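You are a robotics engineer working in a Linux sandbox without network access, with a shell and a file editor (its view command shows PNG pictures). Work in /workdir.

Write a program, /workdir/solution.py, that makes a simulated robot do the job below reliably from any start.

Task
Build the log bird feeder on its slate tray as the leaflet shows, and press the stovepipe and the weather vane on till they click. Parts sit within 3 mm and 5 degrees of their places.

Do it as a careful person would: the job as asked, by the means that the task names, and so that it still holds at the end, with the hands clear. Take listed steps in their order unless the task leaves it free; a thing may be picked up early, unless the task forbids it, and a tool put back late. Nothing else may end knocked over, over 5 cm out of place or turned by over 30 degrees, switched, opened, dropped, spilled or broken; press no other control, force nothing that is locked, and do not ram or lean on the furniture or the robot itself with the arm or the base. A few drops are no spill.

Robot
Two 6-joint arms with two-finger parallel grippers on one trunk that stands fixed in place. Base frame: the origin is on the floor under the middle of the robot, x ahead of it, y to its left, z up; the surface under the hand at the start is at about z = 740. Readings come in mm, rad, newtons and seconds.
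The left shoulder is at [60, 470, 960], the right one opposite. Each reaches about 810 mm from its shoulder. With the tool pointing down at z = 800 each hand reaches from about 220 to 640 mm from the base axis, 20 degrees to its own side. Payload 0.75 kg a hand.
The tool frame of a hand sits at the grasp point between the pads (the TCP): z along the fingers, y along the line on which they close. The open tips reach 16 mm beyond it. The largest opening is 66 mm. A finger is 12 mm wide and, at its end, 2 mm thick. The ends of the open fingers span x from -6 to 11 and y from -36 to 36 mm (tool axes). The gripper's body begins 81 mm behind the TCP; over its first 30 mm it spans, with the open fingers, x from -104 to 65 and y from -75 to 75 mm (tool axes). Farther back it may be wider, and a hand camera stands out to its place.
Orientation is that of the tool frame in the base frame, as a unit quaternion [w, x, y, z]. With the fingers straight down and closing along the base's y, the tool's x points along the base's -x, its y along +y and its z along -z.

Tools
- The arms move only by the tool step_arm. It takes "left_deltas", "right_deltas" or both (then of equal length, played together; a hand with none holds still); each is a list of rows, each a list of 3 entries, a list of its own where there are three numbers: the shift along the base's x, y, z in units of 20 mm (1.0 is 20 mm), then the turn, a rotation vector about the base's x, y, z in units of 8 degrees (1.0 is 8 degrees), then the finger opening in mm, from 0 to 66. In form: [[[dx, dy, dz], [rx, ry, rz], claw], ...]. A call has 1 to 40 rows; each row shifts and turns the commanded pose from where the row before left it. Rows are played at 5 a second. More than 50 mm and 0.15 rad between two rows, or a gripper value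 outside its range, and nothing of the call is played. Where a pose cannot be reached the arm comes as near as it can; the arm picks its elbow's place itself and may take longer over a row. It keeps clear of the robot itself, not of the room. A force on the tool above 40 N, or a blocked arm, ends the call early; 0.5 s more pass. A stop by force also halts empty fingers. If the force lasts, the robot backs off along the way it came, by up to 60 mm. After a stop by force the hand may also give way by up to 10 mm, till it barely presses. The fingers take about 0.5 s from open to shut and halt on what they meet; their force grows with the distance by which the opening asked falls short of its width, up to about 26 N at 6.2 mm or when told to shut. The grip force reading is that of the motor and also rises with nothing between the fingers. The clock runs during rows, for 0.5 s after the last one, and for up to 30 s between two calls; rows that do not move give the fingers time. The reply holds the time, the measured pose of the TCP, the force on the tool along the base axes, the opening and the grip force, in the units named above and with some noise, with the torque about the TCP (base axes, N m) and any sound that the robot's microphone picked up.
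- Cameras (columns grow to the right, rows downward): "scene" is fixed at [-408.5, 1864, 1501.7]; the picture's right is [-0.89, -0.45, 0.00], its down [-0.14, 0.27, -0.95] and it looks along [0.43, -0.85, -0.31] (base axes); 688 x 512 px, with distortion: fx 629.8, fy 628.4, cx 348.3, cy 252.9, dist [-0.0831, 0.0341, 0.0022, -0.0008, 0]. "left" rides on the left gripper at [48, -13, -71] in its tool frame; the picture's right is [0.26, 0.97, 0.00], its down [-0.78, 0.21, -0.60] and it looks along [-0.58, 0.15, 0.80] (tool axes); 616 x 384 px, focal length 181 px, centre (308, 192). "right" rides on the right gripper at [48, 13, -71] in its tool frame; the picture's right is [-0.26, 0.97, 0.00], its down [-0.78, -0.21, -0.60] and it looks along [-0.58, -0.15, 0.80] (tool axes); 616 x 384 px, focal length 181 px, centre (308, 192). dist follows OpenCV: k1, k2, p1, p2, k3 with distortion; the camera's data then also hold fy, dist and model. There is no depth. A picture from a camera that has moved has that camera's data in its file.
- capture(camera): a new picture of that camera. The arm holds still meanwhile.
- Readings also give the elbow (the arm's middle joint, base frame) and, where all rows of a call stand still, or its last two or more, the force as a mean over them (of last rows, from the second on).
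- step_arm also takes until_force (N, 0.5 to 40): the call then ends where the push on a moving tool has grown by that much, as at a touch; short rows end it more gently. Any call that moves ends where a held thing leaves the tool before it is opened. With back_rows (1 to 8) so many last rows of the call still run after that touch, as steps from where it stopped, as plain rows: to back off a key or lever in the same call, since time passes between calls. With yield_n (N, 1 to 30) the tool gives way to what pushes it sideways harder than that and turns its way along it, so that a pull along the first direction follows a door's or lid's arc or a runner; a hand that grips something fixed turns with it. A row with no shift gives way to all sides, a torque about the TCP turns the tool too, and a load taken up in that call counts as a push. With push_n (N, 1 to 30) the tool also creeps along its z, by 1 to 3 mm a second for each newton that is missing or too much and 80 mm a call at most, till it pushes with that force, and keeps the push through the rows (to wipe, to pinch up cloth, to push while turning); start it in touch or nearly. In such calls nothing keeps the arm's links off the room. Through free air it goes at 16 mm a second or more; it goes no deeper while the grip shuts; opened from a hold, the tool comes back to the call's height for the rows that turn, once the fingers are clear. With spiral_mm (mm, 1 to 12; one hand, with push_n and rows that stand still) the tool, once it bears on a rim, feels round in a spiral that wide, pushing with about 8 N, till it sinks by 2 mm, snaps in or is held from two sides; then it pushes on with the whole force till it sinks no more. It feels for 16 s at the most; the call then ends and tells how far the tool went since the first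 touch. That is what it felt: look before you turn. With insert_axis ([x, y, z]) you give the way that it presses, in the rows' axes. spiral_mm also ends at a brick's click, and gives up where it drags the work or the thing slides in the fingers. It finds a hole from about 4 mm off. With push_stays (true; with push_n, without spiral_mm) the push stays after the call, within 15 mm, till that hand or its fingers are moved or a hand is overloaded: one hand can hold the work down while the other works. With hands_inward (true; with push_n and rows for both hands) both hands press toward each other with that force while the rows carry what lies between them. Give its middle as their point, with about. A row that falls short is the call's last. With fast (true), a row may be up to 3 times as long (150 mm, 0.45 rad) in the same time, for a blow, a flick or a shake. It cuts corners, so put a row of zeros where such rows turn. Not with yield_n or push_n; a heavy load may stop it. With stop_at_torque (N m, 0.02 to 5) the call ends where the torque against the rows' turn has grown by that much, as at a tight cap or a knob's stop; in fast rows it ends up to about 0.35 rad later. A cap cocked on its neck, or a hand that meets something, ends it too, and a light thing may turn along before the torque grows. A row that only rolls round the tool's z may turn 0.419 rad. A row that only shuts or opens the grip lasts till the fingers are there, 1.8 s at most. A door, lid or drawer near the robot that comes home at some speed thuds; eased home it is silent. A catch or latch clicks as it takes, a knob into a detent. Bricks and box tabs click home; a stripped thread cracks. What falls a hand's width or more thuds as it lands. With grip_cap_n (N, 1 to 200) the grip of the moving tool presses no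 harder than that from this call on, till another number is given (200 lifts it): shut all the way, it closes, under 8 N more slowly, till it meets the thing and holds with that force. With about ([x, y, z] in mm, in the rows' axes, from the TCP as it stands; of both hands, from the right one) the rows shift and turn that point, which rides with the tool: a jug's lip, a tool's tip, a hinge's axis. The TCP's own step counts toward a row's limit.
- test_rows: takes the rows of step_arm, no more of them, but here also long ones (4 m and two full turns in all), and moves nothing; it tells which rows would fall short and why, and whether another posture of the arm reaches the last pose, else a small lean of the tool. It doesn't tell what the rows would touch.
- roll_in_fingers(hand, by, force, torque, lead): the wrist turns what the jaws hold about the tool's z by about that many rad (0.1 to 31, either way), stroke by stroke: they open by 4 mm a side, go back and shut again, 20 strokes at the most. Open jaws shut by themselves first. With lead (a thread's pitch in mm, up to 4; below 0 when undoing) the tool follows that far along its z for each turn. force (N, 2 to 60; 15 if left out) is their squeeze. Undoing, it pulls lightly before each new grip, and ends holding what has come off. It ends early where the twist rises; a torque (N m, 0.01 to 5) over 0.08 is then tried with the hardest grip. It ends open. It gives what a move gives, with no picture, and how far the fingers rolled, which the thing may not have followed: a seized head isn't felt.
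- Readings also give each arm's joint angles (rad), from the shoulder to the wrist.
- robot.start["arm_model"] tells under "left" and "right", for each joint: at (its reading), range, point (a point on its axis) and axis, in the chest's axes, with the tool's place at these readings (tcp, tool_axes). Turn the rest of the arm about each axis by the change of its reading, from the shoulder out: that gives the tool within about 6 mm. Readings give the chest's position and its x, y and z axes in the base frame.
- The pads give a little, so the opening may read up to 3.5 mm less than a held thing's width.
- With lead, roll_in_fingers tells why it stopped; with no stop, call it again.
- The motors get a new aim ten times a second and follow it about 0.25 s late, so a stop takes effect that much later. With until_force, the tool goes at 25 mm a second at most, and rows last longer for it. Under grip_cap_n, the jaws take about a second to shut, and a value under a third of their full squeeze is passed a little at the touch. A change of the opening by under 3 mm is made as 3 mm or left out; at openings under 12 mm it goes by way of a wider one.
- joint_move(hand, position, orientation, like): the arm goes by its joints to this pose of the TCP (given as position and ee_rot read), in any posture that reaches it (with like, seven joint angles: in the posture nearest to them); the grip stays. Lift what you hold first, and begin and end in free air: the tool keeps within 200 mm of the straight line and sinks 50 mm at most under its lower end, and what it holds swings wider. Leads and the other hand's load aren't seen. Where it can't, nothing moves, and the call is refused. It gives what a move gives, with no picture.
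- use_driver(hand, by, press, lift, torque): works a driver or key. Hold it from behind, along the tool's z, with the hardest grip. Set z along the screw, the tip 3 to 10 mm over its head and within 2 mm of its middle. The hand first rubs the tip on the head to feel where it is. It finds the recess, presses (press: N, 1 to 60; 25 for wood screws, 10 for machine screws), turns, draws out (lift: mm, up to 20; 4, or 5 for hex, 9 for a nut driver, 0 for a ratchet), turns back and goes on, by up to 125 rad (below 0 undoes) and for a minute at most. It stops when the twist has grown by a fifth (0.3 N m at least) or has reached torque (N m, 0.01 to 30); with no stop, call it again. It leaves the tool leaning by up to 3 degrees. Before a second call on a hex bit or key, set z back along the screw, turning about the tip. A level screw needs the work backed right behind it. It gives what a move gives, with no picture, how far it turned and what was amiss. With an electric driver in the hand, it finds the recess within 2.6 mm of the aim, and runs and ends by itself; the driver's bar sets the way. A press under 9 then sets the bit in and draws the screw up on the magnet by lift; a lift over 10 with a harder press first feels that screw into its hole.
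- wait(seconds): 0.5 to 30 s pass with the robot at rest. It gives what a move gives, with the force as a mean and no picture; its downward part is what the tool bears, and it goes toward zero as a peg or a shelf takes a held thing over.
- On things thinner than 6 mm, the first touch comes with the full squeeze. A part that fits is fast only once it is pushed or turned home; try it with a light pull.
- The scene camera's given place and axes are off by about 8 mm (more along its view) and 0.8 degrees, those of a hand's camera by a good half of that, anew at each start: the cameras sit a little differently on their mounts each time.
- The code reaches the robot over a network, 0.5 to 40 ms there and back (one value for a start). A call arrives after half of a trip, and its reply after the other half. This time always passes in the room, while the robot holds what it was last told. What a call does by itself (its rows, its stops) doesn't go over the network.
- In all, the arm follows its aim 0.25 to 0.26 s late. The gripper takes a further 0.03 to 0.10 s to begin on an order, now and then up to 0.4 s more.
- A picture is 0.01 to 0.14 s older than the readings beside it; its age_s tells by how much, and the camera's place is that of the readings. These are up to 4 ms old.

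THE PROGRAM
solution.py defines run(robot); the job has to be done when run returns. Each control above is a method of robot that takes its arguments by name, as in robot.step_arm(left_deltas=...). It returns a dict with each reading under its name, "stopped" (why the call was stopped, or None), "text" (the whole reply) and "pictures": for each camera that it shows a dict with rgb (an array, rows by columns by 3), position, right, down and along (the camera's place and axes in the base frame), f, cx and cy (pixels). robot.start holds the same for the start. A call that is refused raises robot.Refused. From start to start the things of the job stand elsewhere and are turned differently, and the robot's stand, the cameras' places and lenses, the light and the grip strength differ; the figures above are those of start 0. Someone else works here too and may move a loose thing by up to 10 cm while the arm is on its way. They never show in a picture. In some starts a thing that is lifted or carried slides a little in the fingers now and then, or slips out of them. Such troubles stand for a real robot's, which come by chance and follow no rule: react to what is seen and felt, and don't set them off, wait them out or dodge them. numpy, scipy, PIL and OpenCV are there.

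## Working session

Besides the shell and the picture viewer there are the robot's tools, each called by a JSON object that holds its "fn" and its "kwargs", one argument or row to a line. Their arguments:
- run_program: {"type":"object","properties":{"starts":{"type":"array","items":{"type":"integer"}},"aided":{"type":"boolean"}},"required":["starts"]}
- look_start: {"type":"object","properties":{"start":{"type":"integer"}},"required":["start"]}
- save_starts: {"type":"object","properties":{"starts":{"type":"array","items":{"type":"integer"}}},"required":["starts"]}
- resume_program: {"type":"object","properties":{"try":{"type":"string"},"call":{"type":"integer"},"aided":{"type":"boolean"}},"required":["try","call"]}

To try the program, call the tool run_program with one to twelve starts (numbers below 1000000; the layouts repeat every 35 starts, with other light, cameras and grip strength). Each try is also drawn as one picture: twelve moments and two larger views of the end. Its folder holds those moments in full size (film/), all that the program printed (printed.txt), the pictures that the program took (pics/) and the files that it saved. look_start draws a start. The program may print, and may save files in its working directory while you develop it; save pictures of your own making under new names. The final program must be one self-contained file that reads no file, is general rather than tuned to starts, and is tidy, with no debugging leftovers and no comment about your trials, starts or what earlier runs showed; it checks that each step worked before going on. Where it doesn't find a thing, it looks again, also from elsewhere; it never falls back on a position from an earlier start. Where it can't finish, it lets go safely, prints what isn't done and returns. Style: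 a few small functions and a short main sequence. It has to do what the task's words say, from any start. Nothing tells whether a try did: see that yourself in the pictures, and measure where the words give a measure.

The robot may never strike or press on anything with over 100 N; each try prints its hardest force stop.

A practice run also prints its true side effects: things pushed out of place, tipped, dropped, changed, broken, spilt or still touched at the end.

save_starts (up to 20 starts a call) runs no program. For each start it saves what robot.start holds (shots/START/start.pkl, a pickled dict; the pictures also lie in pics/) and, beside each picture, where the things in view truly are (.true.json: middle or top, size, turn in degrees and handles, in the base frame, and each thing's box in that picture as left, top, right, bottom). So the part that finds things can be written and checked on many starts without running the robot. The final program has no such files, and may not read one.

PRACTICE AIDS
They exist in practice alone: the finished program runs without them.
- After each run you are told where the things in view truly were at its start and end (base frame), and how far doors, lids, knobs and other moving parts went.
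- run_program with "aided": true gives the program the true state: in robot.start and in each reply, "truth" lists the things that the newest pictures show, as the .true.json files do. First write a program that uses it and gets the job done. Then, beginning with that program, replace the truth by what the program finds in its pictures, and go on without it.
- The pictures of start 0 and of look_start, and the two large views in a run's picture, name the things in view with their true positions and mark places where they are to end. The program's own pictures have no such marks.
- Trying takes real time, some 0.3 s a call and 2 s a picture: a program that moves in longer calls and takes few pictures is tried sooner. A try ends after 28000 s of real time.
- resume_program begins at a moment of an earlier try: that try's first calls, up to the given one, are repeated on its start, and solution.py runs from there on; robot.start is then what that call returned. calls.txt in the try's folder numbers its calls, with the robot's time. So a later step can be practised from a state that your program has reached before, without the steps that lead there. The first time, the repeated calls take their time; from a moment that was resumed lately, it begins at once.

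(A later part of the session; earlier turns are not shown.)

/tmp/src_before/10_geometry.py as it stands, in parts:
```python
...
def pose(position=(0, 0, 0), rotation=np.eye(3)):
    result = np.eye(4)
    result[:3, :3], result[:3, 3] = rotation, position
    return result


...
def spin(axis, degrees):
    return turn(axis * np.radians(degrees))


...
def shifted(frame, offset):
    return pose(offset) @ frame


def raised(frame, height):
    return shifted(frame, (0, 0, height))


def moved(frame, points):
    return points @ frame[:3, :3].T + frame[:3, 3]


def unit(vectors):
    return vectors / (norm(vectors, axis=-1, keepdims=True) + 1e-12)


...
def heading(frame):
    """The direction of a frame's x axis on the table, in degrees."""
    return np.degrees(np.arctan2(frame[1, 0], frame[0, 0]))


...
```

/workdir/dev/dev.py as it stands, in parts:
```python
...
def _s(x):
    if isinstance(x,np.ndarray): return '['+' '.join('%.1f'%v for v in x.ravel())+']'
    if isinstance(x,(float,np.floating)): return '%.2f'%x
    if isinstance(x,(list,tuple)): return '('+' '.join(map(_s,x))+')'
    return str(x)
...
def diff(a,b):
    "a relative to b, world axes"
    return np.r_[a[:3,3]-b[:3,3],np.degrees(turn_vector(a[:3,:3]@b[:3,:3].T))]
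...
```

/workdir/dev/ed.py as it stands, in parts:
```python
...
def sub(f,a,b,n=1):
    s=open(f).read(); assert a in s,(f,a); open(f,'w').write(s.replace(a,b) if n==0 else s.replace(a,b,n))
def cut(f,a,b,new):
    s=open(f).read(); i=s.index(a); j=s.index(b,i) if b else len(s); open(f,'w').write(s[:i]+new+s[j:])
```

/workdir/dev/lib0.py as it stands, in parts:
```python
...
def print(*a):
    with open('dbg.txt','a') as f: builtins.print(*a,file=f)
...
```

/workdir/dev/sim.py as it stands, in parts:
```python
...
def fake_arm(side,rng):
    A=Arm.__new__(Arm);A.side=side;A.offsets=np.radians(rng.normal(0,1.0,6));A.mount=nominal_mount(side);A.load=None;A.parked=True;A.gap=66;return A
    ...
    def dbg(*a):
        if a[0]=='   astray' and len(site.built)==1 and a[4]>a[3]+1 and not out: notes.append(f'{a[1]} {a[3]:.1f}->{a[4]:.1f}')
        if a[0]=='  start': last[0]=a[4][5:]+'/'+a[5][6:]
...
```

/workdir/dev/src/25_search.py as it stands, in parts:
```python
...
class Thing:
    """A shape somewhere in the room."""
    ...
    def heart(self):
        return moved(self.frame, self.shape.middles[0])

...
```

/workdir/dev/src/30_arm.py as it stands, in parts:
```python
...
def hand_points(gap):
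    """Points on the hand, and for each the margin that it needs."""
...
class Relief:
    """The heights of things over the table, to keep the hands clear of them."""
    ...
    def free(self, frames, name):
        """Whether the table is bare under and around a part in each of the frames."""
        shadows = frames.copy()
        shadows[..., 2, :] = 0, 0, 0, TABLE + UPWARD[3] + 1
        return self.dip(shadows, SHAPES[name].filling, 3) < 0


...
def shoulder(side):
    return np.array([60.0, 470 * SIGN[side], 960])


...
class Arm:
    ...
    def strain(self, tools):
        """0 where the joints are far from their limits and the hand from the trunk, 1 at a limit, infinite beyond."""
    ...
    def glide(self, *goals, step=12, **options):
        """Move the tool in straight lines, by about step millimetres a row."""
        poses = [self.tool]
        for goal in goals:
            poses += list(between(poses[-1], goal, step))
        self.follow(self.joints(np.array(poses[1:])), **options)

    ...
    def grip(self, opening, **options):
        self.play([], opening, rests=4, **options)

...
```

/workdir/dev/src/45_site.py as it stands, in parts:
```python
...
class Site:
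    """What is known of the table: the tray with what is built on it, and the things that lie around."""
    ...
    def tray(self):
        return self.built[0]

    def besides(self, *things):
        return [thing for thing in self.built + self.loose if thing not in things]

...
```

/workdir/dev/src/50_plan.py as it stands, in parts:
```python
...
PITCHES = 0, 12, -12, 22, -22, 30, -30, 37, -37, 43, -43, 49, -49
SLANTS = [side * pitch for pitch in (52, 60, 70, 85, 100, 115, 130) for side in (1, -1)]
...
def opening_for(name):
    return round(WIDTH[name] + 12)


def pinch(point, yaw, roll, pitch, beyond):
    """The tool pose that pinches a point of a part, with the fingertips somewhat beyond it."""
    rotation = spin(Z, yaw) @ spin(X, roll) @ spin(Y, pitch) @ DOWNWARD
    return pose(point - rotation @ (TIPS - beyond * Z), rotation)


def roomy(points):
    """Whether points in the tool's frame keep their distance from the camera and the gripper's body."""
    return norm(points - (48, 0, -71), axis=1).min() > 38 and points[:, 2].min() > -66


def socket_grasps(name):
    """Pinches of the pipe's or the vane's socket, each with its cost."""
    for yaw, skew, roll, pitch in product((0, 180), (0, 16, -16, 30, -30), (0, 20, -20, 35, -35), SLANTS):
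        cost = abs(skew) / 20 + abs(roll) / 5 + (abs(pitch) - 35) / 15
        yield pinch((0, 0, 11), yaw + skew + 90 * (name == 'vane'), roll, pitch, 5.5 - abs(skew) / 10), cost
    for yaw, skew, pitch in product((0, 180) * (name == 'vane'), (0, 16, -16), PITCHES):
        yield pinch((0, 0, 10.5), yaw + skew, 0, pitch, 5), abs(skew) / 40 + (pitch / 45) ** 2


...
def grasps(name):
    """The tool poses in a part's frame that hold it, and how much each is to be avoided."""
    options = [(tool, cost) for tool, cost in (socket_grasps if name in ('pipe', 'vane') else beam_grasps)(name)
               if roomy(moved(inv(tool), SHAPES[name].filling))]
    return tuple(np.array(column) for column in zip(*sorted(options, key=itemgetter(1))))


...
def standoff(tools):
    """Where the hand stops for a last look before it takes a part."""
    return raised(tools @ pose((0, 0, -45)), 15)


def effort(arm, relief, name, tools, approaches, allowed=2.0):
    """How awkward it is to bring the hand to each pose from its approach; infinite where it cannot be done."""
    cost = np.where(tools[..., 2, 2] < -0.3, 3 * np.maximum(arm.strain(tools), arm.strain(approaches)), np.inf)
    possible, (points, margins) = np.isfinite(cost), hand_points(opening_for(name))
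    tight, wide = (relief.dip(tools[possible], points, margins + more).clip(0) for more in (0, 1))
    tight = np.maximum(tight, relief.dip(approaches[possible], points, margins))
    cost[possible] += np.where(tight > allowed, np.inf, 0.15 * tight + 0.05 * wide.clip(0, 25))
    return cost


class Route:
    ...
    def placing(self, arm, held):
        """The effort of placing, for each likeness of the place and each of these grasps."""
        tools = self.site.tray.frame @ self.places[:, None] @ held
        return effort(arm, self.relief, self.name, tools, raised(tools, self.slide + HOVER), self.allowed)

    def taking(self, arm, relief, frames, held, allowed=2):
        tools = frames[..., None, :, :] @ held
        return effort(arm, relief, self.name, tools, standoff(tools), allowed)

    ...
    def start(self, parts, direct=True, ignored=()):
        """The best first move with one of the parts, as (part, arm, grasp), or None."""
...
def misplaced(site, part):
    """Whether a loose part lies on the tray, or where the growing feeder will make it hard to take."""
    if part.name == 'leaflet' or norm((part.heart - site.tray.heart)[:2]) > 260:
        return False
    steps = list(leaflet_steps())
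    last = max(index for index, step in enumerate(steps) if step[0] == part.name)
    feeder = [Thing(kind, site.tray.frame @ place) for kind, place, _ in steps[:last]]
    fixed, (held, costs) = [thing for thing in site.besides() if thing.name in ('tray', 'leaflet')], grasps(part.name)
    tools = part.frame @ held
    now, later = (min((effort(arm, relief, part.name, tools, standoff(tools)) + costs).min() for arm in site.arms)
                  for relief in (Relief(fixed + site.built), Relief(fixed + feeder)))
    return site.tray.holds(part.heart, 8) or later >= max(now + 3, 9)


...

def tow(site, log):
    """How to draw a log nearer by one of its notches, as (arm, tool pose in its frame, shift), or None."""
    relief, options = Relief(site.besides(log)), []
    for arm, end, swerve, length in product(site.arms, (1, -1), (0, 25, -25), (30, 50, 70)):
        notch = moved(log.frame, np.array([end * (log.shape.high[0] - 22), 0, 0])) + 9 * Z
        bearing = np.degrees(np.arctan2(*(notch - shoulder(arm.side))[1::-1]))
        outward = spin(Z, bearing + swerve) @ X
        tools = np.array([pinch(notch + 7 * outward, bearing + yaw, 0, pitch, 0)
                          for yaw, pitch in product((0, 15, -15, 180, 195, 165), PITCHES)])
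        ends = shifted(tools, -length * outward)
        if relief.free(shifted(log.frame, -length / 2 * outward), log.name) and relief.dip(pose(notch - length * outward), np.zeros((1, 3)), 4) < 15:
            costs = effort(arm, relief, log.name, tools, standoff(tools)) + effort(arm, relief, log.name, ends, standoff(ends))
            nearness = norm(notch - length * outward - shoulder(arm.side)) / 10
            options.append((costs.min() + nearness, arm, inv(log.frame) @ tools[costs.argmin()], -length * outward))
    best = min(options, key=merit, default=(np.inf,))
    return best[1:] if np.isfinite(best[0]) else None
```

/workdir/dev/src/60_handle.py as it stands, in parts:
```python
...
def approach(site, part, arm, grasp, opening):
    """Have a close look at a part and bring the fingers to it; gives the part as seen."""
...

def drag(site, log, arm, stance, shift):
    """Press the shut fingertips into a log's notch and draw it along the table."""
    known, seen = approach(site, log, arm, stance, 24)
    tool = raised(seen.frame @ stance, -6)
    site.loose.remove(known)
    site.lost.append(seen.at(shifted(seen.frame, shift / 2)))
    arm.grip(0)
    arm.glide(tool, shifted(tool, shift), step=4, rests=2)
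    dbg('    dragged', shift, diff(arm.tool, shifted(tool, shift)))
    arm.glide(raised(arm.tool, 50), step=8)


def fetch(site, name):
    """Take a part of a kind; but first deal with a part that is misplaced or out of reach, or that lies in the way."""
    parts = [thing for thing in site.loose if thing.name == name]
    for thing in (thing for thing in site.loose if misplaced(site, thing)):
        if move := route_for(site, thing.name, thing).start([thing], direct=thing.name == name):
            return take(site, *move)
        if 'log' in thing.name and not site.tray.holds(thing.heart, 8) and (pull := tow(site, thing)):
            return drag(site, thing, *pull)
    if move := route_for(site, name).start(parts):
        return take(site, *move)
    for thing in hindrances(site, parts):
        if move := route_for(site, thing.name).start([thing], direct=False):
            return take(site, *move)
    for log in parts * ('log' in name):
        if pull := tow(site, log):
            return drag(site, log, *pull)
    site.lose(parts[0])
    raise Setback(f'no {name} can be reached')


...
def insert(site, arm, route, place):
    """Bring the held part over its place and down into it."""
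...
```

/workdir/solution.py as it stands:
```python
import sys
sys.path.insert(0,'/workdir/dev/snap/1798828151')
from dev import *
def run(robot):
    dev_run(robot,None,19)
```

```bash
cd /workdir/dev; cat build.py dev.py sim.py ed.py plot.py; ls
```

```text
"""python dev/build.py final | dev [state] [upto]"""
import sys,glob,re
if sys.argv[1]=='final':
    parts=[open(f).read().strip('\n') for f in sorted(glob.glob('/workdir/dev/src/*.py'))]
    s='\n\n\n'.join(parts)+'\n'
    s=''.join(l for l in s.splitlines(True) if not re.match(r'\s*(dbg|show)\(',l))
    assert 'dbg' not in s and 'show(' not in s
    compile(s,'solution.py','exec')
    open('/workdir/solution.py','w').write(s);print(len(s.splitlines()),'lines; longest',max(map(len,s.splitlines())))
else:
    import shutil,os,time
    snap='/workdir/dev/snap/%d'%time.time();os.makedirs(snap)
    shutil.copytree('/workdir/dev/src',snap+'/src');open(snap+'/dev.py','w').write(open('/workdir/dev/dev.py').read().replace('/workdir/dev/src',snap+'/src'))
    state=sys.argv[2] if len(sys.argv)>2 and sys.argv[2]!='-' else None
    upto=int(sys.argv[3]) if len(sys.argv)>3 else 19
    open('/workdir/solution.py','w').write(f"import sys\nsys.path.insert(0,{snap!r})\nfrom dev import *\ndef run(robot):\n    dev_run(robot,{state!r},{upto})\n")
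import pickle,sys,glob,time,builtins,os
for _f in sorted(glob.glob('/workdir/dev/src/*.py')): exec(compile(open(_f).read(),_f,'exec'))
np.set_printoptions(precision=2,suppress=True,linewidth=220)
LOG=[]
COUNT=[0];SHOWN=[0]
def _s(x):
    if isinstance(x,np.ndarray): return '['+' '.join('%.1f'%v for v in x.ravel())+']'
    if isinstance(x,(float,np.floating)): return '%.2f'%x
    if isinstance(x,(list,tuple)): return '('+' '.join(map(_s,x))+')'
    return str(x)
def dbg(*a):
    with open('dbg.txt','a') as f: builtins.print(*map(_s,a),file=f)
def show(text,view,things,others=()):
    if not os.path.exists('dbg.txt') or os.getcwd()=='/workdir': return
    os.makedirs('shown',exist_ok=True);SHOWN[0]+=1;tag=f'{COUNT[0]:04d}_{text.split()[0]}'
    cv2.imwrite(f'shown/{tag}.jpg',draw(view,things,others,s=1.25,roi=(48,0,568,330),text=f'{COUNT[0]} {things[-1].name if things else ""} {text}'))
    pickle.dump(dict(pic=view.picture_file,camera=view.camera,white=view.white,hand=view.hand_args,things=[(t.name,t.frame) for t in things],others=[(t.name,t.frame) for t in others]),open(f'shown/{tag}.pkl','wb'))
class Counting:
    def __init__(s,robot): s.r=robot;s.start=robot.start;s.Refused=robot.Refused
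    def __getattr__(s,k):
        f=getattr(s.r,k)
        def g(**kw):
            COUNT[0]+=1;r=f(**kw)
            odd=[f'{k}={v}' for k,v in r.items() if not k.startswith(('left_','right_','chest','stops so far','stopped in')) and k not in('time','text','pictures','truth','taken') and 'joints allow' not in k and v is not None]
            if odd: dbg('      [%d]'%COUNT[0],' '.join(odd)[:300])
            if k=='capture':
                p=r['pictures'][kw['camera']];os.makedirs('raw',exist_ok=True);s.last=os.path.abspath(f'raw/{COUNT[0]:04d}.pkl');pickle.dump(p,open(s.last,'wb'))
            return r
        return g
_look=Arm.look
def _look2(self):
    v=_look(self);v.picture_file=self.robot.last;v.hand_args=(self.gap,self.mount)
    pickle.dump(dict(pic=v.picture_file,camera=v.camera,white=v.white,hand=v.hand_args,side=self.side,read=self.read,things=[],others=[]),open(v.picture_file[:-4]+'v.pkl','wb'));return v
Arm.look=_look2
def load_shown(path):
    D=pickle.load(open(path,'rb'));gap,mount=D['hand']
    v=View(pickle.load(open(D['pic'],'rb')),D['camera'],D['white'],[(Shape(finger_solids(gap,0,1)+finger_solids(gap,1,5)),inv(mount))])
    return v,[Thing(*t) for t in D['things']],[Thing(*t) for t in D['others']]
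def save_state(site,k):
    T=lambda L:[(t.name,t.frame) for t in L]
    pickle.dump(dict(call=COUNT[0],k=k,arms=[{a:b for a,b in vars(A).items() if a not in('robot','reply','load','load_','picture')}|{'load_':A.load and (A.load.name,A.load.frame)} for A in site.arms],site={a:T(b) if a in('built','loose','lost') else b for a,b in vars(site).items() if a!='arms'}),open(f'state{k:02d}.pkl','wb'))
def load_state(robot,path):
    D=pickle.load(open(path,'rb'));COUNT[0]=D['call'];arms=[]
    for d in D['arms']:
        A=Arm.__new__(Arm);vars(A).update(d);A.robot=robot;A.clicked=False;A.load=Thing(*d['load_']) if d.get('load_') else None;arms.append(A)
    site=Site(arms,np.eye(4))
    for a,b in D['site'].items(): setattr(site,a,[Thing(*t) for t in b] if a in('built','loose','lost') else b)
    return site,D['k']
def dev_run(robot,state=None,upto=19):
    robot=Counting(robot);t0=time.time();c0=time.process_time()
    site,k0=load_state(robot,state) if state else (get_ready(robot),0)
    try:
        for k,step in list(enumerate(leaflet_steps()))[k0:upto]:
            save_state(site,k);dbg('STEP',k,step[0],'call',COUNT[0],'t',round(time.time()-t0),'cpu',round(time.process_time()-c0))
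            install(site,step[0])
        save_state(site,upto);dbg('END call',COUNT[0],'t',round(time.time()-t0),'cpu',round(time.process_time()-c0))
    except (Failure,Setback,robot.Refused) as e: dbg('FAILURE',e);print('FAILURE',e)
    if upto==19 and len(site.built)==20:
        for A in site.arms:
            v=site.look_at(A,moved(site.tray.frame,np.array([0,0,160.])),product((220,260,300),(0,),(35,20),(0,20,-20)))
            if v is not None and (tray:=site.sight(v,site.tray.frame,(0,0,160),[])) is not None:
                F=site.feeder(tray)
                for j in (-3,-2,-1):
                    O=[t for t in F if t is not F[j]];q,seen=measure(v,F[j],F[j].frame,O);dbg('  final',seen.name,q,misfit(seen.frame,F[j].frame))
                show('final',v,[seen],O)
    withdraw(site)
def draw(view,things,others=(),s=2,roi=(108,0,508,260),gain=1.5,text=''):
    im=cv2.resize(np.clip(view.rgb[...,::-1]*gain,0,255).astype(np.uint8),None,fx=s,fy=s,interpolation=cv2.INTER_CUBIC)
    if things:
      points,normals,inner,outer,weight,*_=visible_edges(view,things,others,3.0)
      px=view.pixels(points)
      if len(px):
        off,st=edge_strengths(view,px,normals,inner,outer,2)
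        good=((st>0.12)&(abs(off)<1.2)).any(1)
        for p,g in zip(px,good): cv2.circle(im,tuple(((p+.5)*s*16-8).astype(int)),14,(0,255,0) if g else (255,0,255),-1,cv2.LINE_AA,4)
    im=np.ascontiguousarray(im[int(roi[1]*s):int(roi[3]*s),int(roi[0]*s):int(roi[2]*s)][::-1,::-1]);cv2.putText(im,text,(5,18),0,.55,(0,255,255),1,cv2.LINE_AA);return im
def sheet(ims,cols,path='/tmp/a.png'):
    ims=list(ims)
    while len(ims)%cols: ims.append(ims[0]*0)
    cv2.imwrite(path,np.vstack([np.hstack(ims[i:i+cols]) for i in range(0,len(ims),cols)]))
def white_of(p):
    v=View(p,camera_pose(p),None);px=np.stack(np.meshgrid(np.arange(0,616,3),np.arange(0,135,3)),-1)
    P=v.on_level(px,740);m=(P[...,0]>290)&(P[...,0]<600)&(abs(P[...,1])<450)
    c=v.colours(px)[m];ch=np.log(c[:,0]+4)-np.log(c[:,2]+4)
    k=(abs(ch-0.28)<0.2)&(c[:,1]>np.percentile(c[:,1],40))
    return np.median(c[k],0)
def diff(a,b):
    "a relative to b, world axes"
    return np.r_[a[:3,3]-b[:3,3],np.degrees(turn_vector(a[:3,:3]@b[:3,:3].T))]
def rel(a,b):
    d=inv(b)@a;return np.r_[d[:3,3],np.degrees(turn_vector(d[:3,:3]))]
def truth_things(T):
    return [(t['name'].replace('birch ',''),pose(t['centre'][:2]+[746 if 'perch' in t['name'] else 752],spin(Z,t['yaw']))) for t in T if 'roof' not in t['name']]
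def all_truth(s):
    import json;T={}
    for f in glob.glob(f'/workdir/shots/{s%35}/pics/*.true.json'):
        for t in json.load(open(f))['things']: T[t['name'],tuple(t['centre'])]=t
    return truth_things(T.values())
def load_views(run,survey=True):
    D=pickle.load(open(f'/workdir/runs/{run}/log.pkl','rb'));V=[]
    for l in D['log']:
        if survey is not None and bool(l.get('survey'))!=survey: continue
        off,mount,white=D['arms'][l['side']]
        fingers=Shape(finger_solids(l['gap'],0,1)+finger_solids(l['gap'],1,5))
        V.append(View(l['pic'],forward(l['side'],l['read']+off)@mount,white,[(fingers,inv(mount))]))
    return V,D['tray']
def survey_views(run):
    "the 14 survey views of a full run, and the tray"
    if os.path.exists(f'/workdir/runs/{run}/log.pkl'): return load_views(run)
    D=pickle.load(open(f'/workdir/runs/{run}/state00.pkl','rb'))
    fs=[f for f in sorted(glob.glob(f'/workdir/runs/{run}/raw/*v.pkl')) if int(f[-9:-5])<=D['call']]
    V=[load_shown(f)[0] for f in fs];return [v for v,f in zip(V,fs) if int(f[-9:-5])>35],D['site']['built'][0][1]
_play=Arm.play
TRACE=[]
def _play2(self,*a,**k):
    try: _play(self,*a,**k)
    finally:
        r=self.reply;TRACE.append(dict(call=COUNT[0],side=self.side,aim=self.aim.copy(),read=self.read.copy(),wrench=np.r_[r[self.side+'_force'],r[self.side+'_ft_torque']],gap=self.gap))
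        if len(TRACE)%5==0: pickle.dump(TRACE,open('trace.pkl','wb'))
Arm.play=_play2
import sys; sys.path.insert(0,'/workdir/dev')
import dev
from dev import *
from multiprocessing import Pool
G=vars(dev)
def fake_arm(side,rng):
    A=Arm.__new__(Arm);A.side=side;A.offsets=np.radians(rng.normal(0,1.0,6));A.mount=nominal_mount(side);A.load=None;A.parked=True;A.gap=66;return A
def one(arg):
    n,seed=arg
    rng=np.random.default_rng([n,seed]);L=[Thing(*t) for t in pickle.load(open(f'/workdir/dev/layout{n}.pkl','rb'))]
    site=Site([fake_arm(s,rng) for s in SIGN],L[0].frame);site.loose=L[1:];out=[];t0=time.time();last=[''];notes=[]
    def dbg(*a):
        if a[0]=='   astray' and len(site.built)==1 and a[4]>a[3]+1 and not out: notes.append(f'{a[1]} {a[3]:.1f}->{a[4]:.1f}')
        if a[0]=='  start': last[0]=a[4][5:]+'/'+a[5][6:]
    G['dbg']=dbg
    def take(site,part,arm,grasp):
        site.loose.remove(part);arm.load=part.at(inv(grasp));out.append((part.name[0] if part.name!='pipe' else 'I') if part.name!='roof' else 'R')
        if float(last[0].split('/')[0])>8: out.append('['+last[0]+']')
        if seed and float(last[0].split('/')[1])<0: pass
    def set_down(site,arm,spot):
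        arm_name=arm.load.name;site.loose.append(arm.load.at(spot));arm.load=None;out.append('^' if abs(spot[2,0])>.9 and 'log' in arm_name else '>')
    def build_in(site,arm,route,place):
        site.built.append(arm.load.at(site.tray.frame@place));arm.load=None;out.append(' ')
    def lose(thing): raise Failure('unreachable %s %s'%(thing.name,thing.heart.round()))
    def drag(site,log,arm,stance,shift):
        notch=moved(log.frame@stance,TIPS);s=np.sign(moved(stance,TIPS)[0]);L=log.shape.high[0]-22
        p=moved(log.frame,s*L*X);q=moved(log.frame,-s*0.6*L*X)
        for _ in range(10): p=p+shift/10;q=p+unit(q-p)*1.6*L
        d=unit(p-q)*s;site.loose[site.loose.index(log)]=log.at(pose(p-s*L*d,spin(Z,np.degrees(np.arctan2(d[1],d[0])))));out.append('D%.0f '%norm(shift))
    if len(sys.argv)>1 and seed>=100:
        for name,rot in (('long log',spin(X,90)),('short log',spin(X,90)),('red gable',spin(X,95.3))):
            i=rng.choice([i for i,t in enumerate(site.loose) if t.name==name]);t=site.loose[i];site.loose[i]=t.at(pose(t.heart*(1,1,0),spin(Z,heading(t.frame)))@resting(name,rot))
    G.update(drag=drag,take=take,set_down=set_down,build_in=build_in);site.search=lambda names:None;site.lose=lose
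    try:
        for name,*_ in leaflet_steps(): install(site,name)
    except Failure as e: out.append('FAIL '+str(e))
    return f'{n:2d} {time.time()-t0:3.0f}s '+''.join(out)+' | '+', '.join(notes)
if __name__=='__main__':
    ns=[int(a) for a in sys.argv[2:]] or sorted(int(f[19:-4]) for f in glob.glob('/workdir/dev/layout*.pkl'))
    with Pool(2) as p:
        for r in p.imap(one,[(n,int(sys.argv[1])) for n in ns]): print(r,flush=True)
import os
os.chdir('/workdir/dev/src')
def sub(f,a,b,n=1):
    s=open(f).read(); assert a in s,(f,a); open(f,'w').write(s.replace(a,b) if n==0 else s.replace(a,b,n))
def cut(f,a,b,new):
    s=open(f).read(); i=s.index(a); j=s.index(b,i) if b else len(s); open(f,'w').write(s[:i]+new+s[j:])
import sys; sys.path.insert(0,'/workdir/dev')
from dev import *
ims=[]
for n in sys.argv[1:]:
    L=[Thing(*t) for t in pickle.load(open(f'/workdir/dev/layout{n}.pkl','rb'))]
    im=np.full((330,650,3),255,np.uint8)
    P=lambda p:np.column_stack([(650-p[:,1])/2,(860-p[:,0])/2]).astype(np.int32)
    for t in L:
        c={'vane':(0,100,255),'pipe':(0,0,0),'leaflet':(200,200,200),'long log':(0,200,220),'short log':(0,60,120),'perch':(255,0,255),'tray':(200,100,0)}.get(t.name,(0,160,0))
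        cv2.polylines(im,[cv2.convexHull(P(moved(t.frame,t.shape.corners)))],True,c,1 if t.name not in('vane','pipe') else 2)
    for s in (1,-1): cv2.circle(im,tuple(P(np.array([[60,470*s]]))[0]),298,(180,180,180),1)
    cv2.putText(im,n+' %.0f'%heading(L[1].frame),(5,15),0,.5,(0,0,0));ims.append(im)
sheet(ims,2)
__pycache__
body.py
build.py
cal2.py
cal3.py
cal_parts.py
cal_tray.py
calib.py
col.py
crop.py
dev.py
e_.py
ed.py
err1.pkl
err1.py
err2.py
fin1.py
fin2.py
fin3.py
fin_med.pkl
fing.py
fric.py
grid.py
layout0.pkl
layout1.pkl
layout10.pkl
layout11.pkl
layout13.pkl
layout15.pkl
layout16.pkl
layout2.pkl
layout20.pkl
layout21.pkl
layout26.pkl
layout28.pkl
layout3.pkl
layout30.pkl
layout33.pkl
layout5.pkl
layout7.pkl
lg.sh
lib0.py
maps.py
plot.py
sh.py
show.py
sim.py
snap
src
t_bloom.py
t_find.py
t_fp.py
t_insp.py
t_perch.py
t_pipe.py
t_plan.py
t_prof.py
t_sight.py
t_stat.py
t_stiff.py
tvr.py
z.py
```

```bash
cd /workdir; python dev/plot.py 20 33 1 10 26 13; python dev/build.py final
```

```text
1704 lines; longest 149
```

View /tmp/a.png

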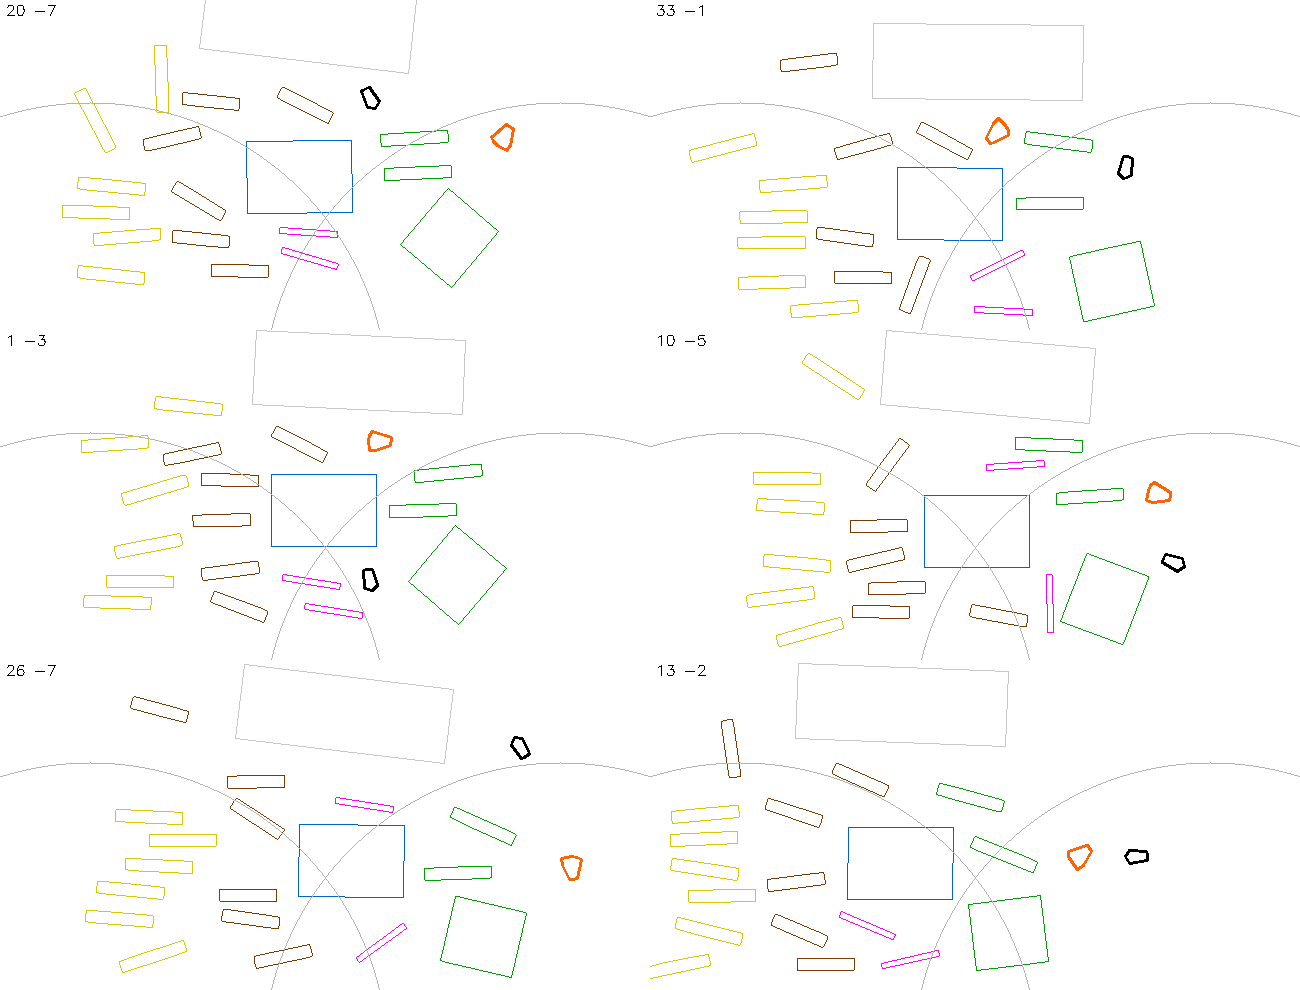

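```bash
cd /workdir; cat > /tmp/t20.py <<'E'
import sys; sys.path.insert(0,'/workdir/dev')
sys.argv=['x','0']
from sim import *
rng=np.random.default_rng([20,0]);L=[Thing(*t) for t in pickle.load(open(f'/workdir/dev/layout20.pkl','rb'))]
site=Site([fake_arm(s,rng) for s in SIGN],L[0].frame);site.loose=L[1:]
log=min(site.loose,key=lambda t:norm(t.heart[:2]-(650,39)))
print(log.name,log.heart,heading(log.frame),misplaced(site,log))
for label in ('all','alone'):
  if label=='alone': site.loose=[t for t in site.loose if t is log or t.name=='leaflet']
  relief=Relief(site.besides(log))
  for arm, end, swerve, length in product(site.arms, (1, -1), (0, 25, -25), (30, 50, 70)):
        notch = moved(log.frame, np.array([end * (log.shape.high[0] - 22), 0, 0])) + 9 * Z
        bearing = np.degrees(np.arctan2(*(notch - shoulder(arm.side))[1::-1]))
        outward = spin(Z, bearing + swerve) @ X
        tools = np.array([pinch(notch + 7 * outward, bearing + yaw, 0, pitch, 0)
                          for yaw, pitch in product((0, 15, -15, 180, 195, 165), PITCHES)])
        ends = shifted(tools, -length * outward)
        a,b=effort(arm, relief, log.name, tools, standoff(tools)) , effort(arm, relief, log.name, ends, standoff(ends))
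        if arm.side=='left' and length==30:print(label,arm.side,end,swerve,length,norm((notch-shoulder(arm.side))[:2]).round(),relief.free(shifted(log.frame, -length / 2 * outward), log.name),relief.dip(pose(notch - length * outward), np.zeros((1, 3)), 4),a.min(),b.min(),(a+b).min(),arm.strain(tools).min())
L=[Thing(*t) for t in pickle.load(open(f'/workdir/dev/layout33.pkl','rb'))]
site=Site([fake_arm(s,rng) for s in SIGN],L[0].frame);site.loose=L[1:]
v=[t for t in L if t.name=='vane'][0];print(v.frame,site.tray.frame, misplaced(site,v))
held,costs=grasps('vane')
for things in ([],[site.tray],site.besides(v)):
  for arm in site.arms:
    tools=v.frame@held;e=effort(arm,Relief(things),'vane',tools,standoff(tools))+costs
    print(len(things),arm.side,np.sort(e)[:6],np.isfinite(e).sum(),tools[e.argmin()][:3,2])
E
OMP_NUM_THREADS=1 python /tmp/t20.py
```

```text
short log [649.53  39.42 751.69] 62.5297622179957 True
all left 1 0 30 726.0 True 1.3081055 inf inf inf 0.7259292281603911
all left 1 25 30 726.0 True 1.3081055 3.9705552907542394 2.9452123540731128 inf 0.7007409103557631
all left 1 -25 30 726.0 True 1.3081055 inf 2.3587642363084367 inf 0.7007409103557631
all left -1 0 30 736.0 True 1.3150635 inf inf inf 0.9356652550727567
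all left -1 25 30 736.0 True 1.3150635 inf inf inf 0.9102376560779839
all left -1 -25 30 736.0 True 1.3150635 inf inf inf 0.9102376560779839
alone left 1 0 30 726.0 True 1.3081055 inf inf inf 0.7259292281603911
alone left 1 25 30 726.0 True 1.3081055 3.9705552907542394 2.9452123540731128 inf 0.7007409103557631
alone left 1 -25 30 726.0 True 1.3081055 inf 2.3587642363084367 inf 0.7007409103557631
alone left -1 0 30 736.0 True 1.3150635 inf inf inf 0.9356652550727567
alone left -1 25 30 736.0 True 1.3150635 inf inf inf 0.9102376560779839
alone left -1 -25 30 736.0 True 1.3150635 inf inf inf 0.9102376560779839
[[ -0.73  -0.21   0.65 579.18]
 [ -0.62  -0.18  -0.76 -27.35]
 [  0.28  -0.96   0.   747.87]
 [  0.     0.     0.     1.  ]] [[  1.     0.     0.   452.  ]
 [ -0.     1.     0.    49.63]
 [  0.     0.     1.   754.  ]
 [  0.     0.     0.     1.  ]] True
0 left [inf inf inf inf inf inf] 0 [-0.65  0.76 -0.  ]
0 right [inf inf inf inf inf inf] 0 [-0.65  0.76 -0.  ]
1 left [inf inf inf inf inf inf] 0 [-0.65  0.76 -0.  ]
1 right [inf inf inf inf inf inf] 0 [-0.65  0.76 -0.  ]
20 left [inf inf inf inf inf inf] 0 [-0.65  0.76 -0.  ]
20 right [inf inf inf inf inf inf] 0 [-0.65  0.76 -0.  ]
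```

```bash
cd /workdir; cat > /tmp/t33.py <<'E'
import sys; sys.path.insert(0,'/workdir/dev')
sys.argv=['x','0']
from sim import *
rng=np.random.default_rng([20,0])
L=[Thing(*t) for t in pickle.load(open(f'/workdir/dev/layout33.pkl','rb'))]
site=Site([fake_arm(s,rng) for s in SIGN],L[0].frame);site.loose=L[1:]
for a in site.arms:a.offsets*=0
v=[t for t in L if t.name=='vane'][0]
R=Relief([site.tray]);P,M=hand_points(28);rows=[]
for yaw, skew, roll, pitch in product((0, 180), (0,8,-8, 16, -16, 24,-24,30, -30,40,-40), (0, 20, -20, 35, -35,45,-45), [s*p for p in (40,45,52,60,70,85,100,115,130,135,140) for s in (1,-1)]):
  g=pinch((0, 0, 11), yaw + skew + 90, roll, pitch, 5.5 - abs(skew) / 10);t=v.frame@g
  if t[2,2]>-.3: continue
  for arm in site.arms:
    s=max(arm.strain(t),arm.strain(standoff(t)))
    if np.isfinite(s): rows.append((R.dip(t,P,M),R.dip(standoff(t),P,M),Relief.dip(R,t,P[M==0],0),s,arm.side,yaw,skew,roll,pitch,roomy(moved(inv(g),v.shape.filling)),t[2,1]))
rows.sort(key=lambda r:max(r[:2]))
for r in rows[:30]: print(dev._s(r))
E
OMP_NUM_THREADS=1 python /tmp/t33.py
```

```text
(-2.96 -56.35 -2.96 [0.8] right 0 30 45 -70 True 0.17)
(-2.76 -56.15 -2.76 [0.9] right 180 30 -45 70 True -0.17)
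(-2.73 -57.54 -2.73 [0.6] right 0 40 45 -85 True 0.29)
(-2.68 -50.06 -2.68 [0.9] right 180 24 -45 52 True -0.10)
(-2.58 -57.40 -2.58 [0.7] right 180 40 -45 85 True -0.29)
(-2.43 -55.65 -2.43 [0.4] right 180 40 45 100 True -0.29)
(-2.34 -57.37 -2.34 [0.7] right 0 40 35 -85 True 0.33)
(-2.28 -51.24 -2.28 [0.6] right 180 30 -45 60 True -0.17)
(-2.21 -50.15 -2.21 [0.8] right 180 40 -35 85 True -0.33)
(-2.09 -57.49 -2.09 [0.9] right 0 40 20 -85 True 0.38)
(-2.00 -46.66 -2.00 [0.6] right 180 30 -45 52 True -0.17)
(-1.87 -55.51 -1.87 [0.6] right 0 40 -35 -100 True 0.33)
(-1.64 -50.84 -1.64 [0.3] right 180 40 -45 70 True -0.29)
(-1.45 -51.48 -1.45 [0.5] right 0 40 35 -70 True 0.33)
(-1.24 -51.27 -1.24 [0.5] right 180 40 -35 70 True -0.33)
(-1.14 -52.62 -1.14 [0.8] right 0 40 20 -70 True 0.38)
(-1.00 -45.12 -1.17 [0.3] right 180 40 -45 60 True -0.29)
(-0.96 -52.45 -0.96 [0.8] right 180 40 -20 70 True -0.38)
(-0.73 -44.11 -2.52 [0.9] right 180 24 -45 45 True -0.10)
(-0.73 -46.08 -0.73 [0.5] right 180 40 -35 60 True -0.33)
(0.29 -55.47 -2.25 [0.5] right 0 40 -45 -100 True 0.29)
(1.17 -48.03 -1.88 [0.3] right 0 40 45 -70 True 0.29)
(3.04 -45.92 -2.53 [0.6] right 0 30 45 -60 True 0.17)
(7.97 -32.28 -2.47 [1.0] right 180 24 -45 40 True -0.10)
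(8.67 -32.26 -0.43 [0.7] right 180 40 -35 52 True -0.33)
(8.73 -13.27 -1.63 [0.8] right 0 40 -20 -100 True 0.38)
(8.73 -31.70 -1.85 [0.7] right 180 30 -45 45 True -0.17)
(9.61 -37.78 -2.95 [0.9] right 0 24 45 -52 True 0.10)
(12.58 -26.84 -0.90 [0.5] right 180 40 -45 52 True -0.29)
(15.08 -48.87 -2.00 [0.9] right 180 40 -20 85 True -0.38)
```

```bash
cd /workdir/dev; cat > e_.py <<'E'
from ed import *
sub('50_plan.py',"product((0, 180), (0, 16, -16, 30, -30), (0, 20, -20, 35, -35), SLANTS)","product((0, 180), (0, 16, -16, 30, -30, 40, -40), (0, 20, -20, 35, -35), SLANTS)")
sub('50_plan.py',"5.5 - abs(skew) / 10), cost","5.5 - abs(skew) / 16), cost")
cut('50_plan.py','def tow(site',None,'''def tow(site, log):
    """How to draw a log nearer by one of its notches, as (arm, first and last tool pose in its frame), or None."""
    relief, options = Relief(site.besides(log)), []
    for arm, end, swerve, length in product(site.arms, (1, -1), (0, 25, -25, 50, -50), (30, 50, 70)):
        notch = moved(log.frame, end * (log.shape.high[0] - 22) * X) + 9 * Z
        bearing = np.degrees(np.arctan2(*(notch - shoulder(arm.side))[1::-1]))
        outward = spin(Z, bearing + swerve) @ X
        goal = notch - length * outward
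        if relief.free(shifted(log.frame, (goal - notch) / 2), log.name) and relief.dip(pose(goal), np.zeros((1, 3)), 4) < 15:
            for yaw in (0, 20, -20, 180, 200, 160):
                tools = np.array([[pinch(point + 7 * outward, bearing + yaw, 0, pitch, 0) for pitch in PITCHES] for point in (notch, goal)])
                costs = effort(arm, relief, log.name, tools, standoff(tools)) + np.abs(PITCHES) / 100
                cost = costs.min(axis=1).sum() + norm(goal - shoulder(arm.side)) / 10 + abs(swerve) / 50
                options.append((cost, arm, *(inv(log.frame) @ tools[(0, 1), costs.argmin(axis=1)])))
    best = min(options, key=merit, default=(np.inf,))
    return best[1:] if np.isfinite(best[0]) else None
''')
cut('60_handle.py','def drag(site','def fetch','''def drag(site, log, arm, first, last):
    """Press the shut fingertips into a log's notch and draw it along the table."""
    known, seen = approach(site, log, arm, first, 24)
    first, last = raised(seen.frame @ first, -6), raised(seen.frame @ last, -6)
    site.loose.remove(known)
    site.lost.append(seen.at(shifted(seen.frame, (last - first)[:3, 3] / 2)))
    arm.grip(0)
    arm.glide(first, last, step=4, rests=2)
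    dbg('    dragged', diff(last, first), diff(arm.tool, last))
    arm.glide(raised(arm.tool, 50), step=8)


''')
sub('../sim.py',"def drag(site,log,arm,stance,shift):","def drag(site,log,arm,stance,end):\n        shift=moved(log.frame@end,TIPS)-moved(log.frame@stance,TIPS)")
E
python e_.py; cd ..; OMP_NUM_THREADS=1 python dev/sim.py 0 20 33 1 10 26 13
```

```text
20  45s p p l l s s l l s s l l s[9.4/2.2]>s FAIL unreachable short log [650.  39. 752.] | 
33  15s p p l l s s l l s s l l s[12.2/5.9]>s s[12.2/5.1] g r R I v[27.6/8.3]>v>v  | 
 1  14s p p l l s s l l s s l l[10.6/4.1] s s[19.2/11.1]>s g r R I v[18.9/5.3]>v>v  | 
10  16s p p[9.6/2.1]>p l l s s l l s s l D70 l s s g r R I v>v  | 
26  22s p p[9.7/4.4]>p l>l l s s l l s>s s l l s[8.4/2.2]>s D70 s g r R I[11.1/4.3]>I v>v  | 
13  13s p p l l s s l l s s l l s s g[8.4/2.0]>g>g r R I v>v  | 
```

```bash
cd /workdir; cat > /tmp/t20.py <<'E'
import sys; sys.path.insert(0,'/workdir/dev')
sys.argv=['x','0']
from sim import *
rng=np.random.default_rng([20,0]);L=[Thing(*t) for t in pickle.load(open(f'/workdir/dev/layout20.pkl','rb'))]
site=Site([fake_arm(s,rng) for s in SIGN],L[0].frame);site.loose=L[1:]
log=min(site.loose,key=lambda t:norm(t.heart[:2]-(650,39)))
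print(log.name,log.heart,heading(log.frame),misplaced(site,log),tow(site,log), site.tray.frame[:3,3])
P,M=hand_points(36)
for arm in site.arms:
  for end in (1,-1):
    notch = moved(log.frame, end * (log.shape.high[0] - 22) * X) + 9 * Z
    bearing = np.degrees(np.arctan2(*(notch - shoulder(arm.side))[1::-1]))
    print(arm.side,end,notch,norm((notch-shoulder(arm.side))[:2]))
    R=Relief(site.besides(log));rows=[]
    for yaw,roll,pitch in product(range(0,360,15),(0,15,-15,30,-30,45,-45),PITCHES+(55,-55)):
        t=pinch(notch+7*spin(Z,bearing)@X,bearing+yaw,roll,pitch,0)
        s=max(arm.strain(t),arm.strain(standoff(t)))
        if np.isfinite(s) and t[2,2]<-.3: rows.append((R.dip(t,P,M),R.dip(standoff(t),P,M),R.dip(shifted(t,-30*spin(Z,bearing)@X),P,M),s,yaw,roll,pitch))
    rows.sort(key=lambda r:max(r[:2]))
    for r in rows[:14]: print(dev._s(r))
E
OMP_NUM_THREADS=1 python /tmp/t20.py
```

```text
short log [649.53  39.42 751.69] 62.5297622179957 True None [505.5   50.63 754.  ]
left 1 [665.69  70.52 760.69] 725.569917490271
(-4.51 -35.40 10.14 [0.8] 45 -45 -22)
(-0.46 -38.04 12.27 [0.9] 60 -45 -12)
(4.63 -24.42 18.14 [0.9] 30 -45 -30)
(12.65 -12.72 35.47 [0.9] 270 45 -12)
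(13.91 -32.91 13.91 [0.8] 90 -45 0)
(13.91 -4.38 43.82 [0.9] 255 45 0)
(15.17 -11.72 21.18 [1.0] 0 -15 -49)
(17.48 -3.54 44.67 [0.7] 285 45 -22)
(19.56 -10.29 35.06 [0.8] 0 -30 -55)
(19.57 -15.66 33.93 [0.9] 15 -45 -43)
(20.67 -5.77 47.96 [0.8] 150 -15 49)
(22.53 6.90 53.72 [0.8] 270 45 0)
(22.55 -24.90 19.60 [0.8] 105 -45 22)
(23.04 -2.83 48.17 [0.8] 330 15 -55)
left -1 [633.36   8.32 760.68] 736.1295652811884
(77.56 44.91 96.37 [1.0] 345 0 -55)
(77.99 41.29 89.04 [1.0] 300 45 -37)
(82.83 50.87 91.29 [1.0] 60 -45 -37)
(85.36 32.61 96.37 [1.0] 15 0 -55)
(85.56 60.54 108.92 [1.0] 345 45 -49)
(87.74 32.55 94.33 [0.9] 195 45 49)
(96.41 73.60 108.92 [1.0] 15 -45 -49)
(100.40 25.15 68.67 [0.9] 180 -15 49)
(112.86 25.45 69.78 [0.9] 180 15 49)
(114.80 36.12 79.25 [1.0] 195 0 55)
(124.89 28.12 80.39 [1.0] 165 0 55)
(128.01 48.78 87.01 [0.9] 165 -45 49)
right 1 [665.69  70.52 760.69] 811.8021305771285
right -1 [633.36   8.32 760.68] 746.6784807543769
```

```bash
cd /workdir/dev; cat > e_.py <<'E'
from ed import *
sub('50_plan.py',"""def effort(arm, relief, name, tools, approaches, allowed=2.0):""","""def effort(arm, relief, opening, tools, approaches, allowed=2.0):""")
sub('50_plan.py',"np.isfinite(cost), hand_points(opening_for(name))","np.isfinite(cost), hand_points(opening)")
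sub('50_plan.py',"effort(arm, self.relief, self.name, tools","effort(arm, self.relief, opening_for(self.name), tools")
sub('50_plan.py',"effort(arm, relief, self.name, tools","effort(arm, relief, opening_for(self.name), tools")
sub('50_plan.py',"effort(arm, relief, part.name, tools","effort(arm, relief, opening_for(part.name), tools")
sub('60_handle.py',"effort(arm, relief, part.name, tools","effort(arm, relief, opening_for(part.name), tools")
cut('50_plan.py','def tow(site',None,'''def tow(site, log):
    """How to draw a log nearer by one of its notches, as (arm, tool pose in its frame, shift), or None."""
    relief, options = Relief(site.besides(log)), []
    leans = np.array([pinch((0, 0, 0), *angles, 0) for angles in product(range(0, 360, 20), (0, 25, -25, 45, -45), PITCHES)])
    for arm, end, swerve, length in product(site.arms, (1, -1), (0, 25, -25, 50, -50), (30, 50, 70)):
        notch = moved(log.frame, end * (log.shape.high[0] - 22) * X) + 9 * Z
        outward = spin(Z, swerve) @ unit((notch - shoulder(arm.side)) * (1, 1, 0))
        shift = -length * outward
        if relief.free(shifted(log.frame, shift / 2), log.name) and relief.dip(pose(notch + shift), np.zeros((1, 3)), 4) < 15:
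            tools = np.array([shifted(leans, notch + 7 * outward + share * shift) for share in (0, 1)])
            costs = effort(arm, relief, 0, tools, standoff(tools)).sum(axis=0) + 3 * leans[:, 2, 2]
            cost = costs.min() + norm(notch + shift - shoulder(arm.side)) / 10
            options.append((cost, arm, inv(log.frame) @ tools[0, costs.argmin()], shift))
    best = min(options, key=merit, default=(np.inf,))
    return best[1:] if np.isfinite(best[0]) else None
''')
cut('60_handle.py','def drag(site','def fetch','''def drag(site, log, arm, stance, shift):
    """Press the shut fingertips into a log's notch and draw it along the table."""
    known, seen = approach(site, log, arm, stance, 0)
    tool = raised(seen.frame @ stance, -6)
    site.loose.remove(known)
    site.lost.append(seen.at(shifted(seen.frame, shift / 2)))
    arm.glide(tool, shifted(tool, shift), step=4, rests=2)
    dbg('    dragged', shift, diff(arm.tool, shifted(tool, shift)))
    arm.glide(raised(arm.tool, 50), step=8)


''')
sub('../sim.py',"def drag(site,log,arm,stance,end):\n        shift=moved(log.frame@end,TIPS)-moved(log.frame@stance,TIPS)","def drag(site,log,arm,stance,shift):")
E
python e_.py; cd ..; OMP_NUM_THREADS=1 python dev/sim.py 0 20 1 10 26; OMP_NUM_THREADS=1 python dev/sim.py 1 20 33 10 26
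```

```text
20  33s D70 p p l l s s l l s s l l s[9.4/2.2]>s s[11.7/4.4] g>g r R>R FAIL unreachable pipe [667. -89. 751.] | 
 1  15s p p l l s s l l s s l l[10.6/4.1] s s[19.2/11.1]>s g r R I v[18.9/5.3]>v>v  | 
10  16s p p[9.6/2.1]>p l l s s l l s s l D70 l s s g r R I v>v  | 
26  21s p p[9.7/4.4]>p l>l l s s l l s>s s l l s[8.4/2.2]>s D70 s g r R I[11.1/4.3]>I v>v  | 
20  42s p p l l s s l l s s l l s[9.7/4.1]>s FAIL unreachable short log [650.  39. 752.] | 
33  15s p p l l s s l l s s l l s[12.1/5.9]>s s[11.9/4.9] g r R I v[27.6/8.3]>v>v  | 
10  15s p p[10.2/4.1]>p l l s s l l s s l D70 l s s g r R I v>v  | 
26  19s p p[9.6/4.4]>p l l s s l l s>s s l l s>s D70 s g r R I[11.1/4.3]>I v>v  | 
```

```bash
cd /workdir; python - <<'E'
import pickle,numpy as np,glob
S=pickle.load(open('shots/0/start.pkl','rb'))
for j in S['arm_model']['left']['joints'] if isinstance(S['arm_model']['left'],dict) and 'joints' in S['arm_model']['left'] else [S['arm_model']['left']]: print(j)
for r in sorted(glob.glob('runs/03*/trace.pkl')):
    T=pickle.load(open(r,'rb'));print(r,min(t['aim'][2] for t in T).round(3),min(t['read'][2] for t in T).round(3))
E
grep -h "out of reach" runs/*/dbg.txt | cut -c1-250 | head; grep "start\|SETBACK\|FAIL\|END" runs/031_start20/dbg.txt runs/030_start20/dbg.txt | cut -c1-160 | tail -40
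```

```text
{'at': [0.86708, 0.06842, 0.0, 1.44932, -0.00052, 1.63642, 0.86638], 'range': [[-3.05433, 3.05433], [-1.81514, 1.22173], [0.0, 0.0], [0.03491, 3.10669], [-3.05433, 3.05433], [-1.8326, 2.19911], [-3.05433, 3.05433]], 'point': [[60.0, 470.0, -48.0], [60.0, 470.0, 0.0], [60.0, 470.0, 0.0], [111.7, 409.1, 295.2], [240.9, 256.8, 305.9], [305.5, 180.7, 311.2], [304.8, 181.7, 206.4]], 'axis': [[0.0, 0.0, -1.0], [0.7624, 0.647, 0.0], [0.0, 0.0, 0.0], [0.7624, 0.647, 0.0], [-0.6461, 0.7614, -0.0532], [0.7624, 0.6471, 0.0006], [0.0075, -0.0098, 0.9999]], 'slides': [False, False, False, False, False, False, False], 'tcp': [304.1, 182.6, 111.5], 'tool_axes': [[-1.0, -0.0002, 0.0067], [-0.0001, 1.0, 0.0098], [-0.0067, 0.0098, -0.9999]]}
runs/030_start20/trace.pkl 0.186 0.196
runs/031_start20/trace.pkl 0.66 0.674
runs/032_start26/trace.pkl 0.798 0.812
runs/033_start36/trace.pkl 0.594 0.613
runs/033_start40/trace.pkl 0.541 0.555
runs/033_start45/trace.pkl 0.542 0.549
runs/033_start46/trace.pkl 0.515 0.547
runs/033_start63/trace.pkl 0.645 0.657
runs/033_start68/trace.pkl 0.561 0.527
      [239] right hand out of reach, approached as far as the arm can=row 2 (row 2: the arm would meet the robot's body; short by 4.0 mm and 0.0 rad)
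  SETBACK a pose was out of reach
      [244] right hand out of reach, approached as far as the arm can=row 5 (row 5: the arm would meet the robot's body; short by 5.0 mm and 0.0 rad)
  SETBACK a pose was out of reach
      [249] right hand out of reach, approached as far as the arm can=row 5 (row 5: the arm would meet the robot's body; short by 5.0 mm and 0.0 rad)
  SETBACK a pose was out of reach
      [254] right hand out of reach, approached as far as the arm can=row 4 (row 4: the arm would meet the robot's body; short by 5.0 mm and 0.0 rad)
  SETBACK a pose was out of reach
      [259] right hand out of reach, approached as far as the arm can=row 6 (row 6: the arm would meet the robot's body; short by 5.0 mm and 0.0 rad)
  SETBACK a pose was out of reach
runs/031_start20/dbg.txt:  start long log [308.9 428.5 751.9] left cost 2.6 grasp 0.7 direct
runs/030_start20/dbg.txt:  start long log [308.9 428.5 751.9] left cost 2.6 grasp 0.7 direct
```

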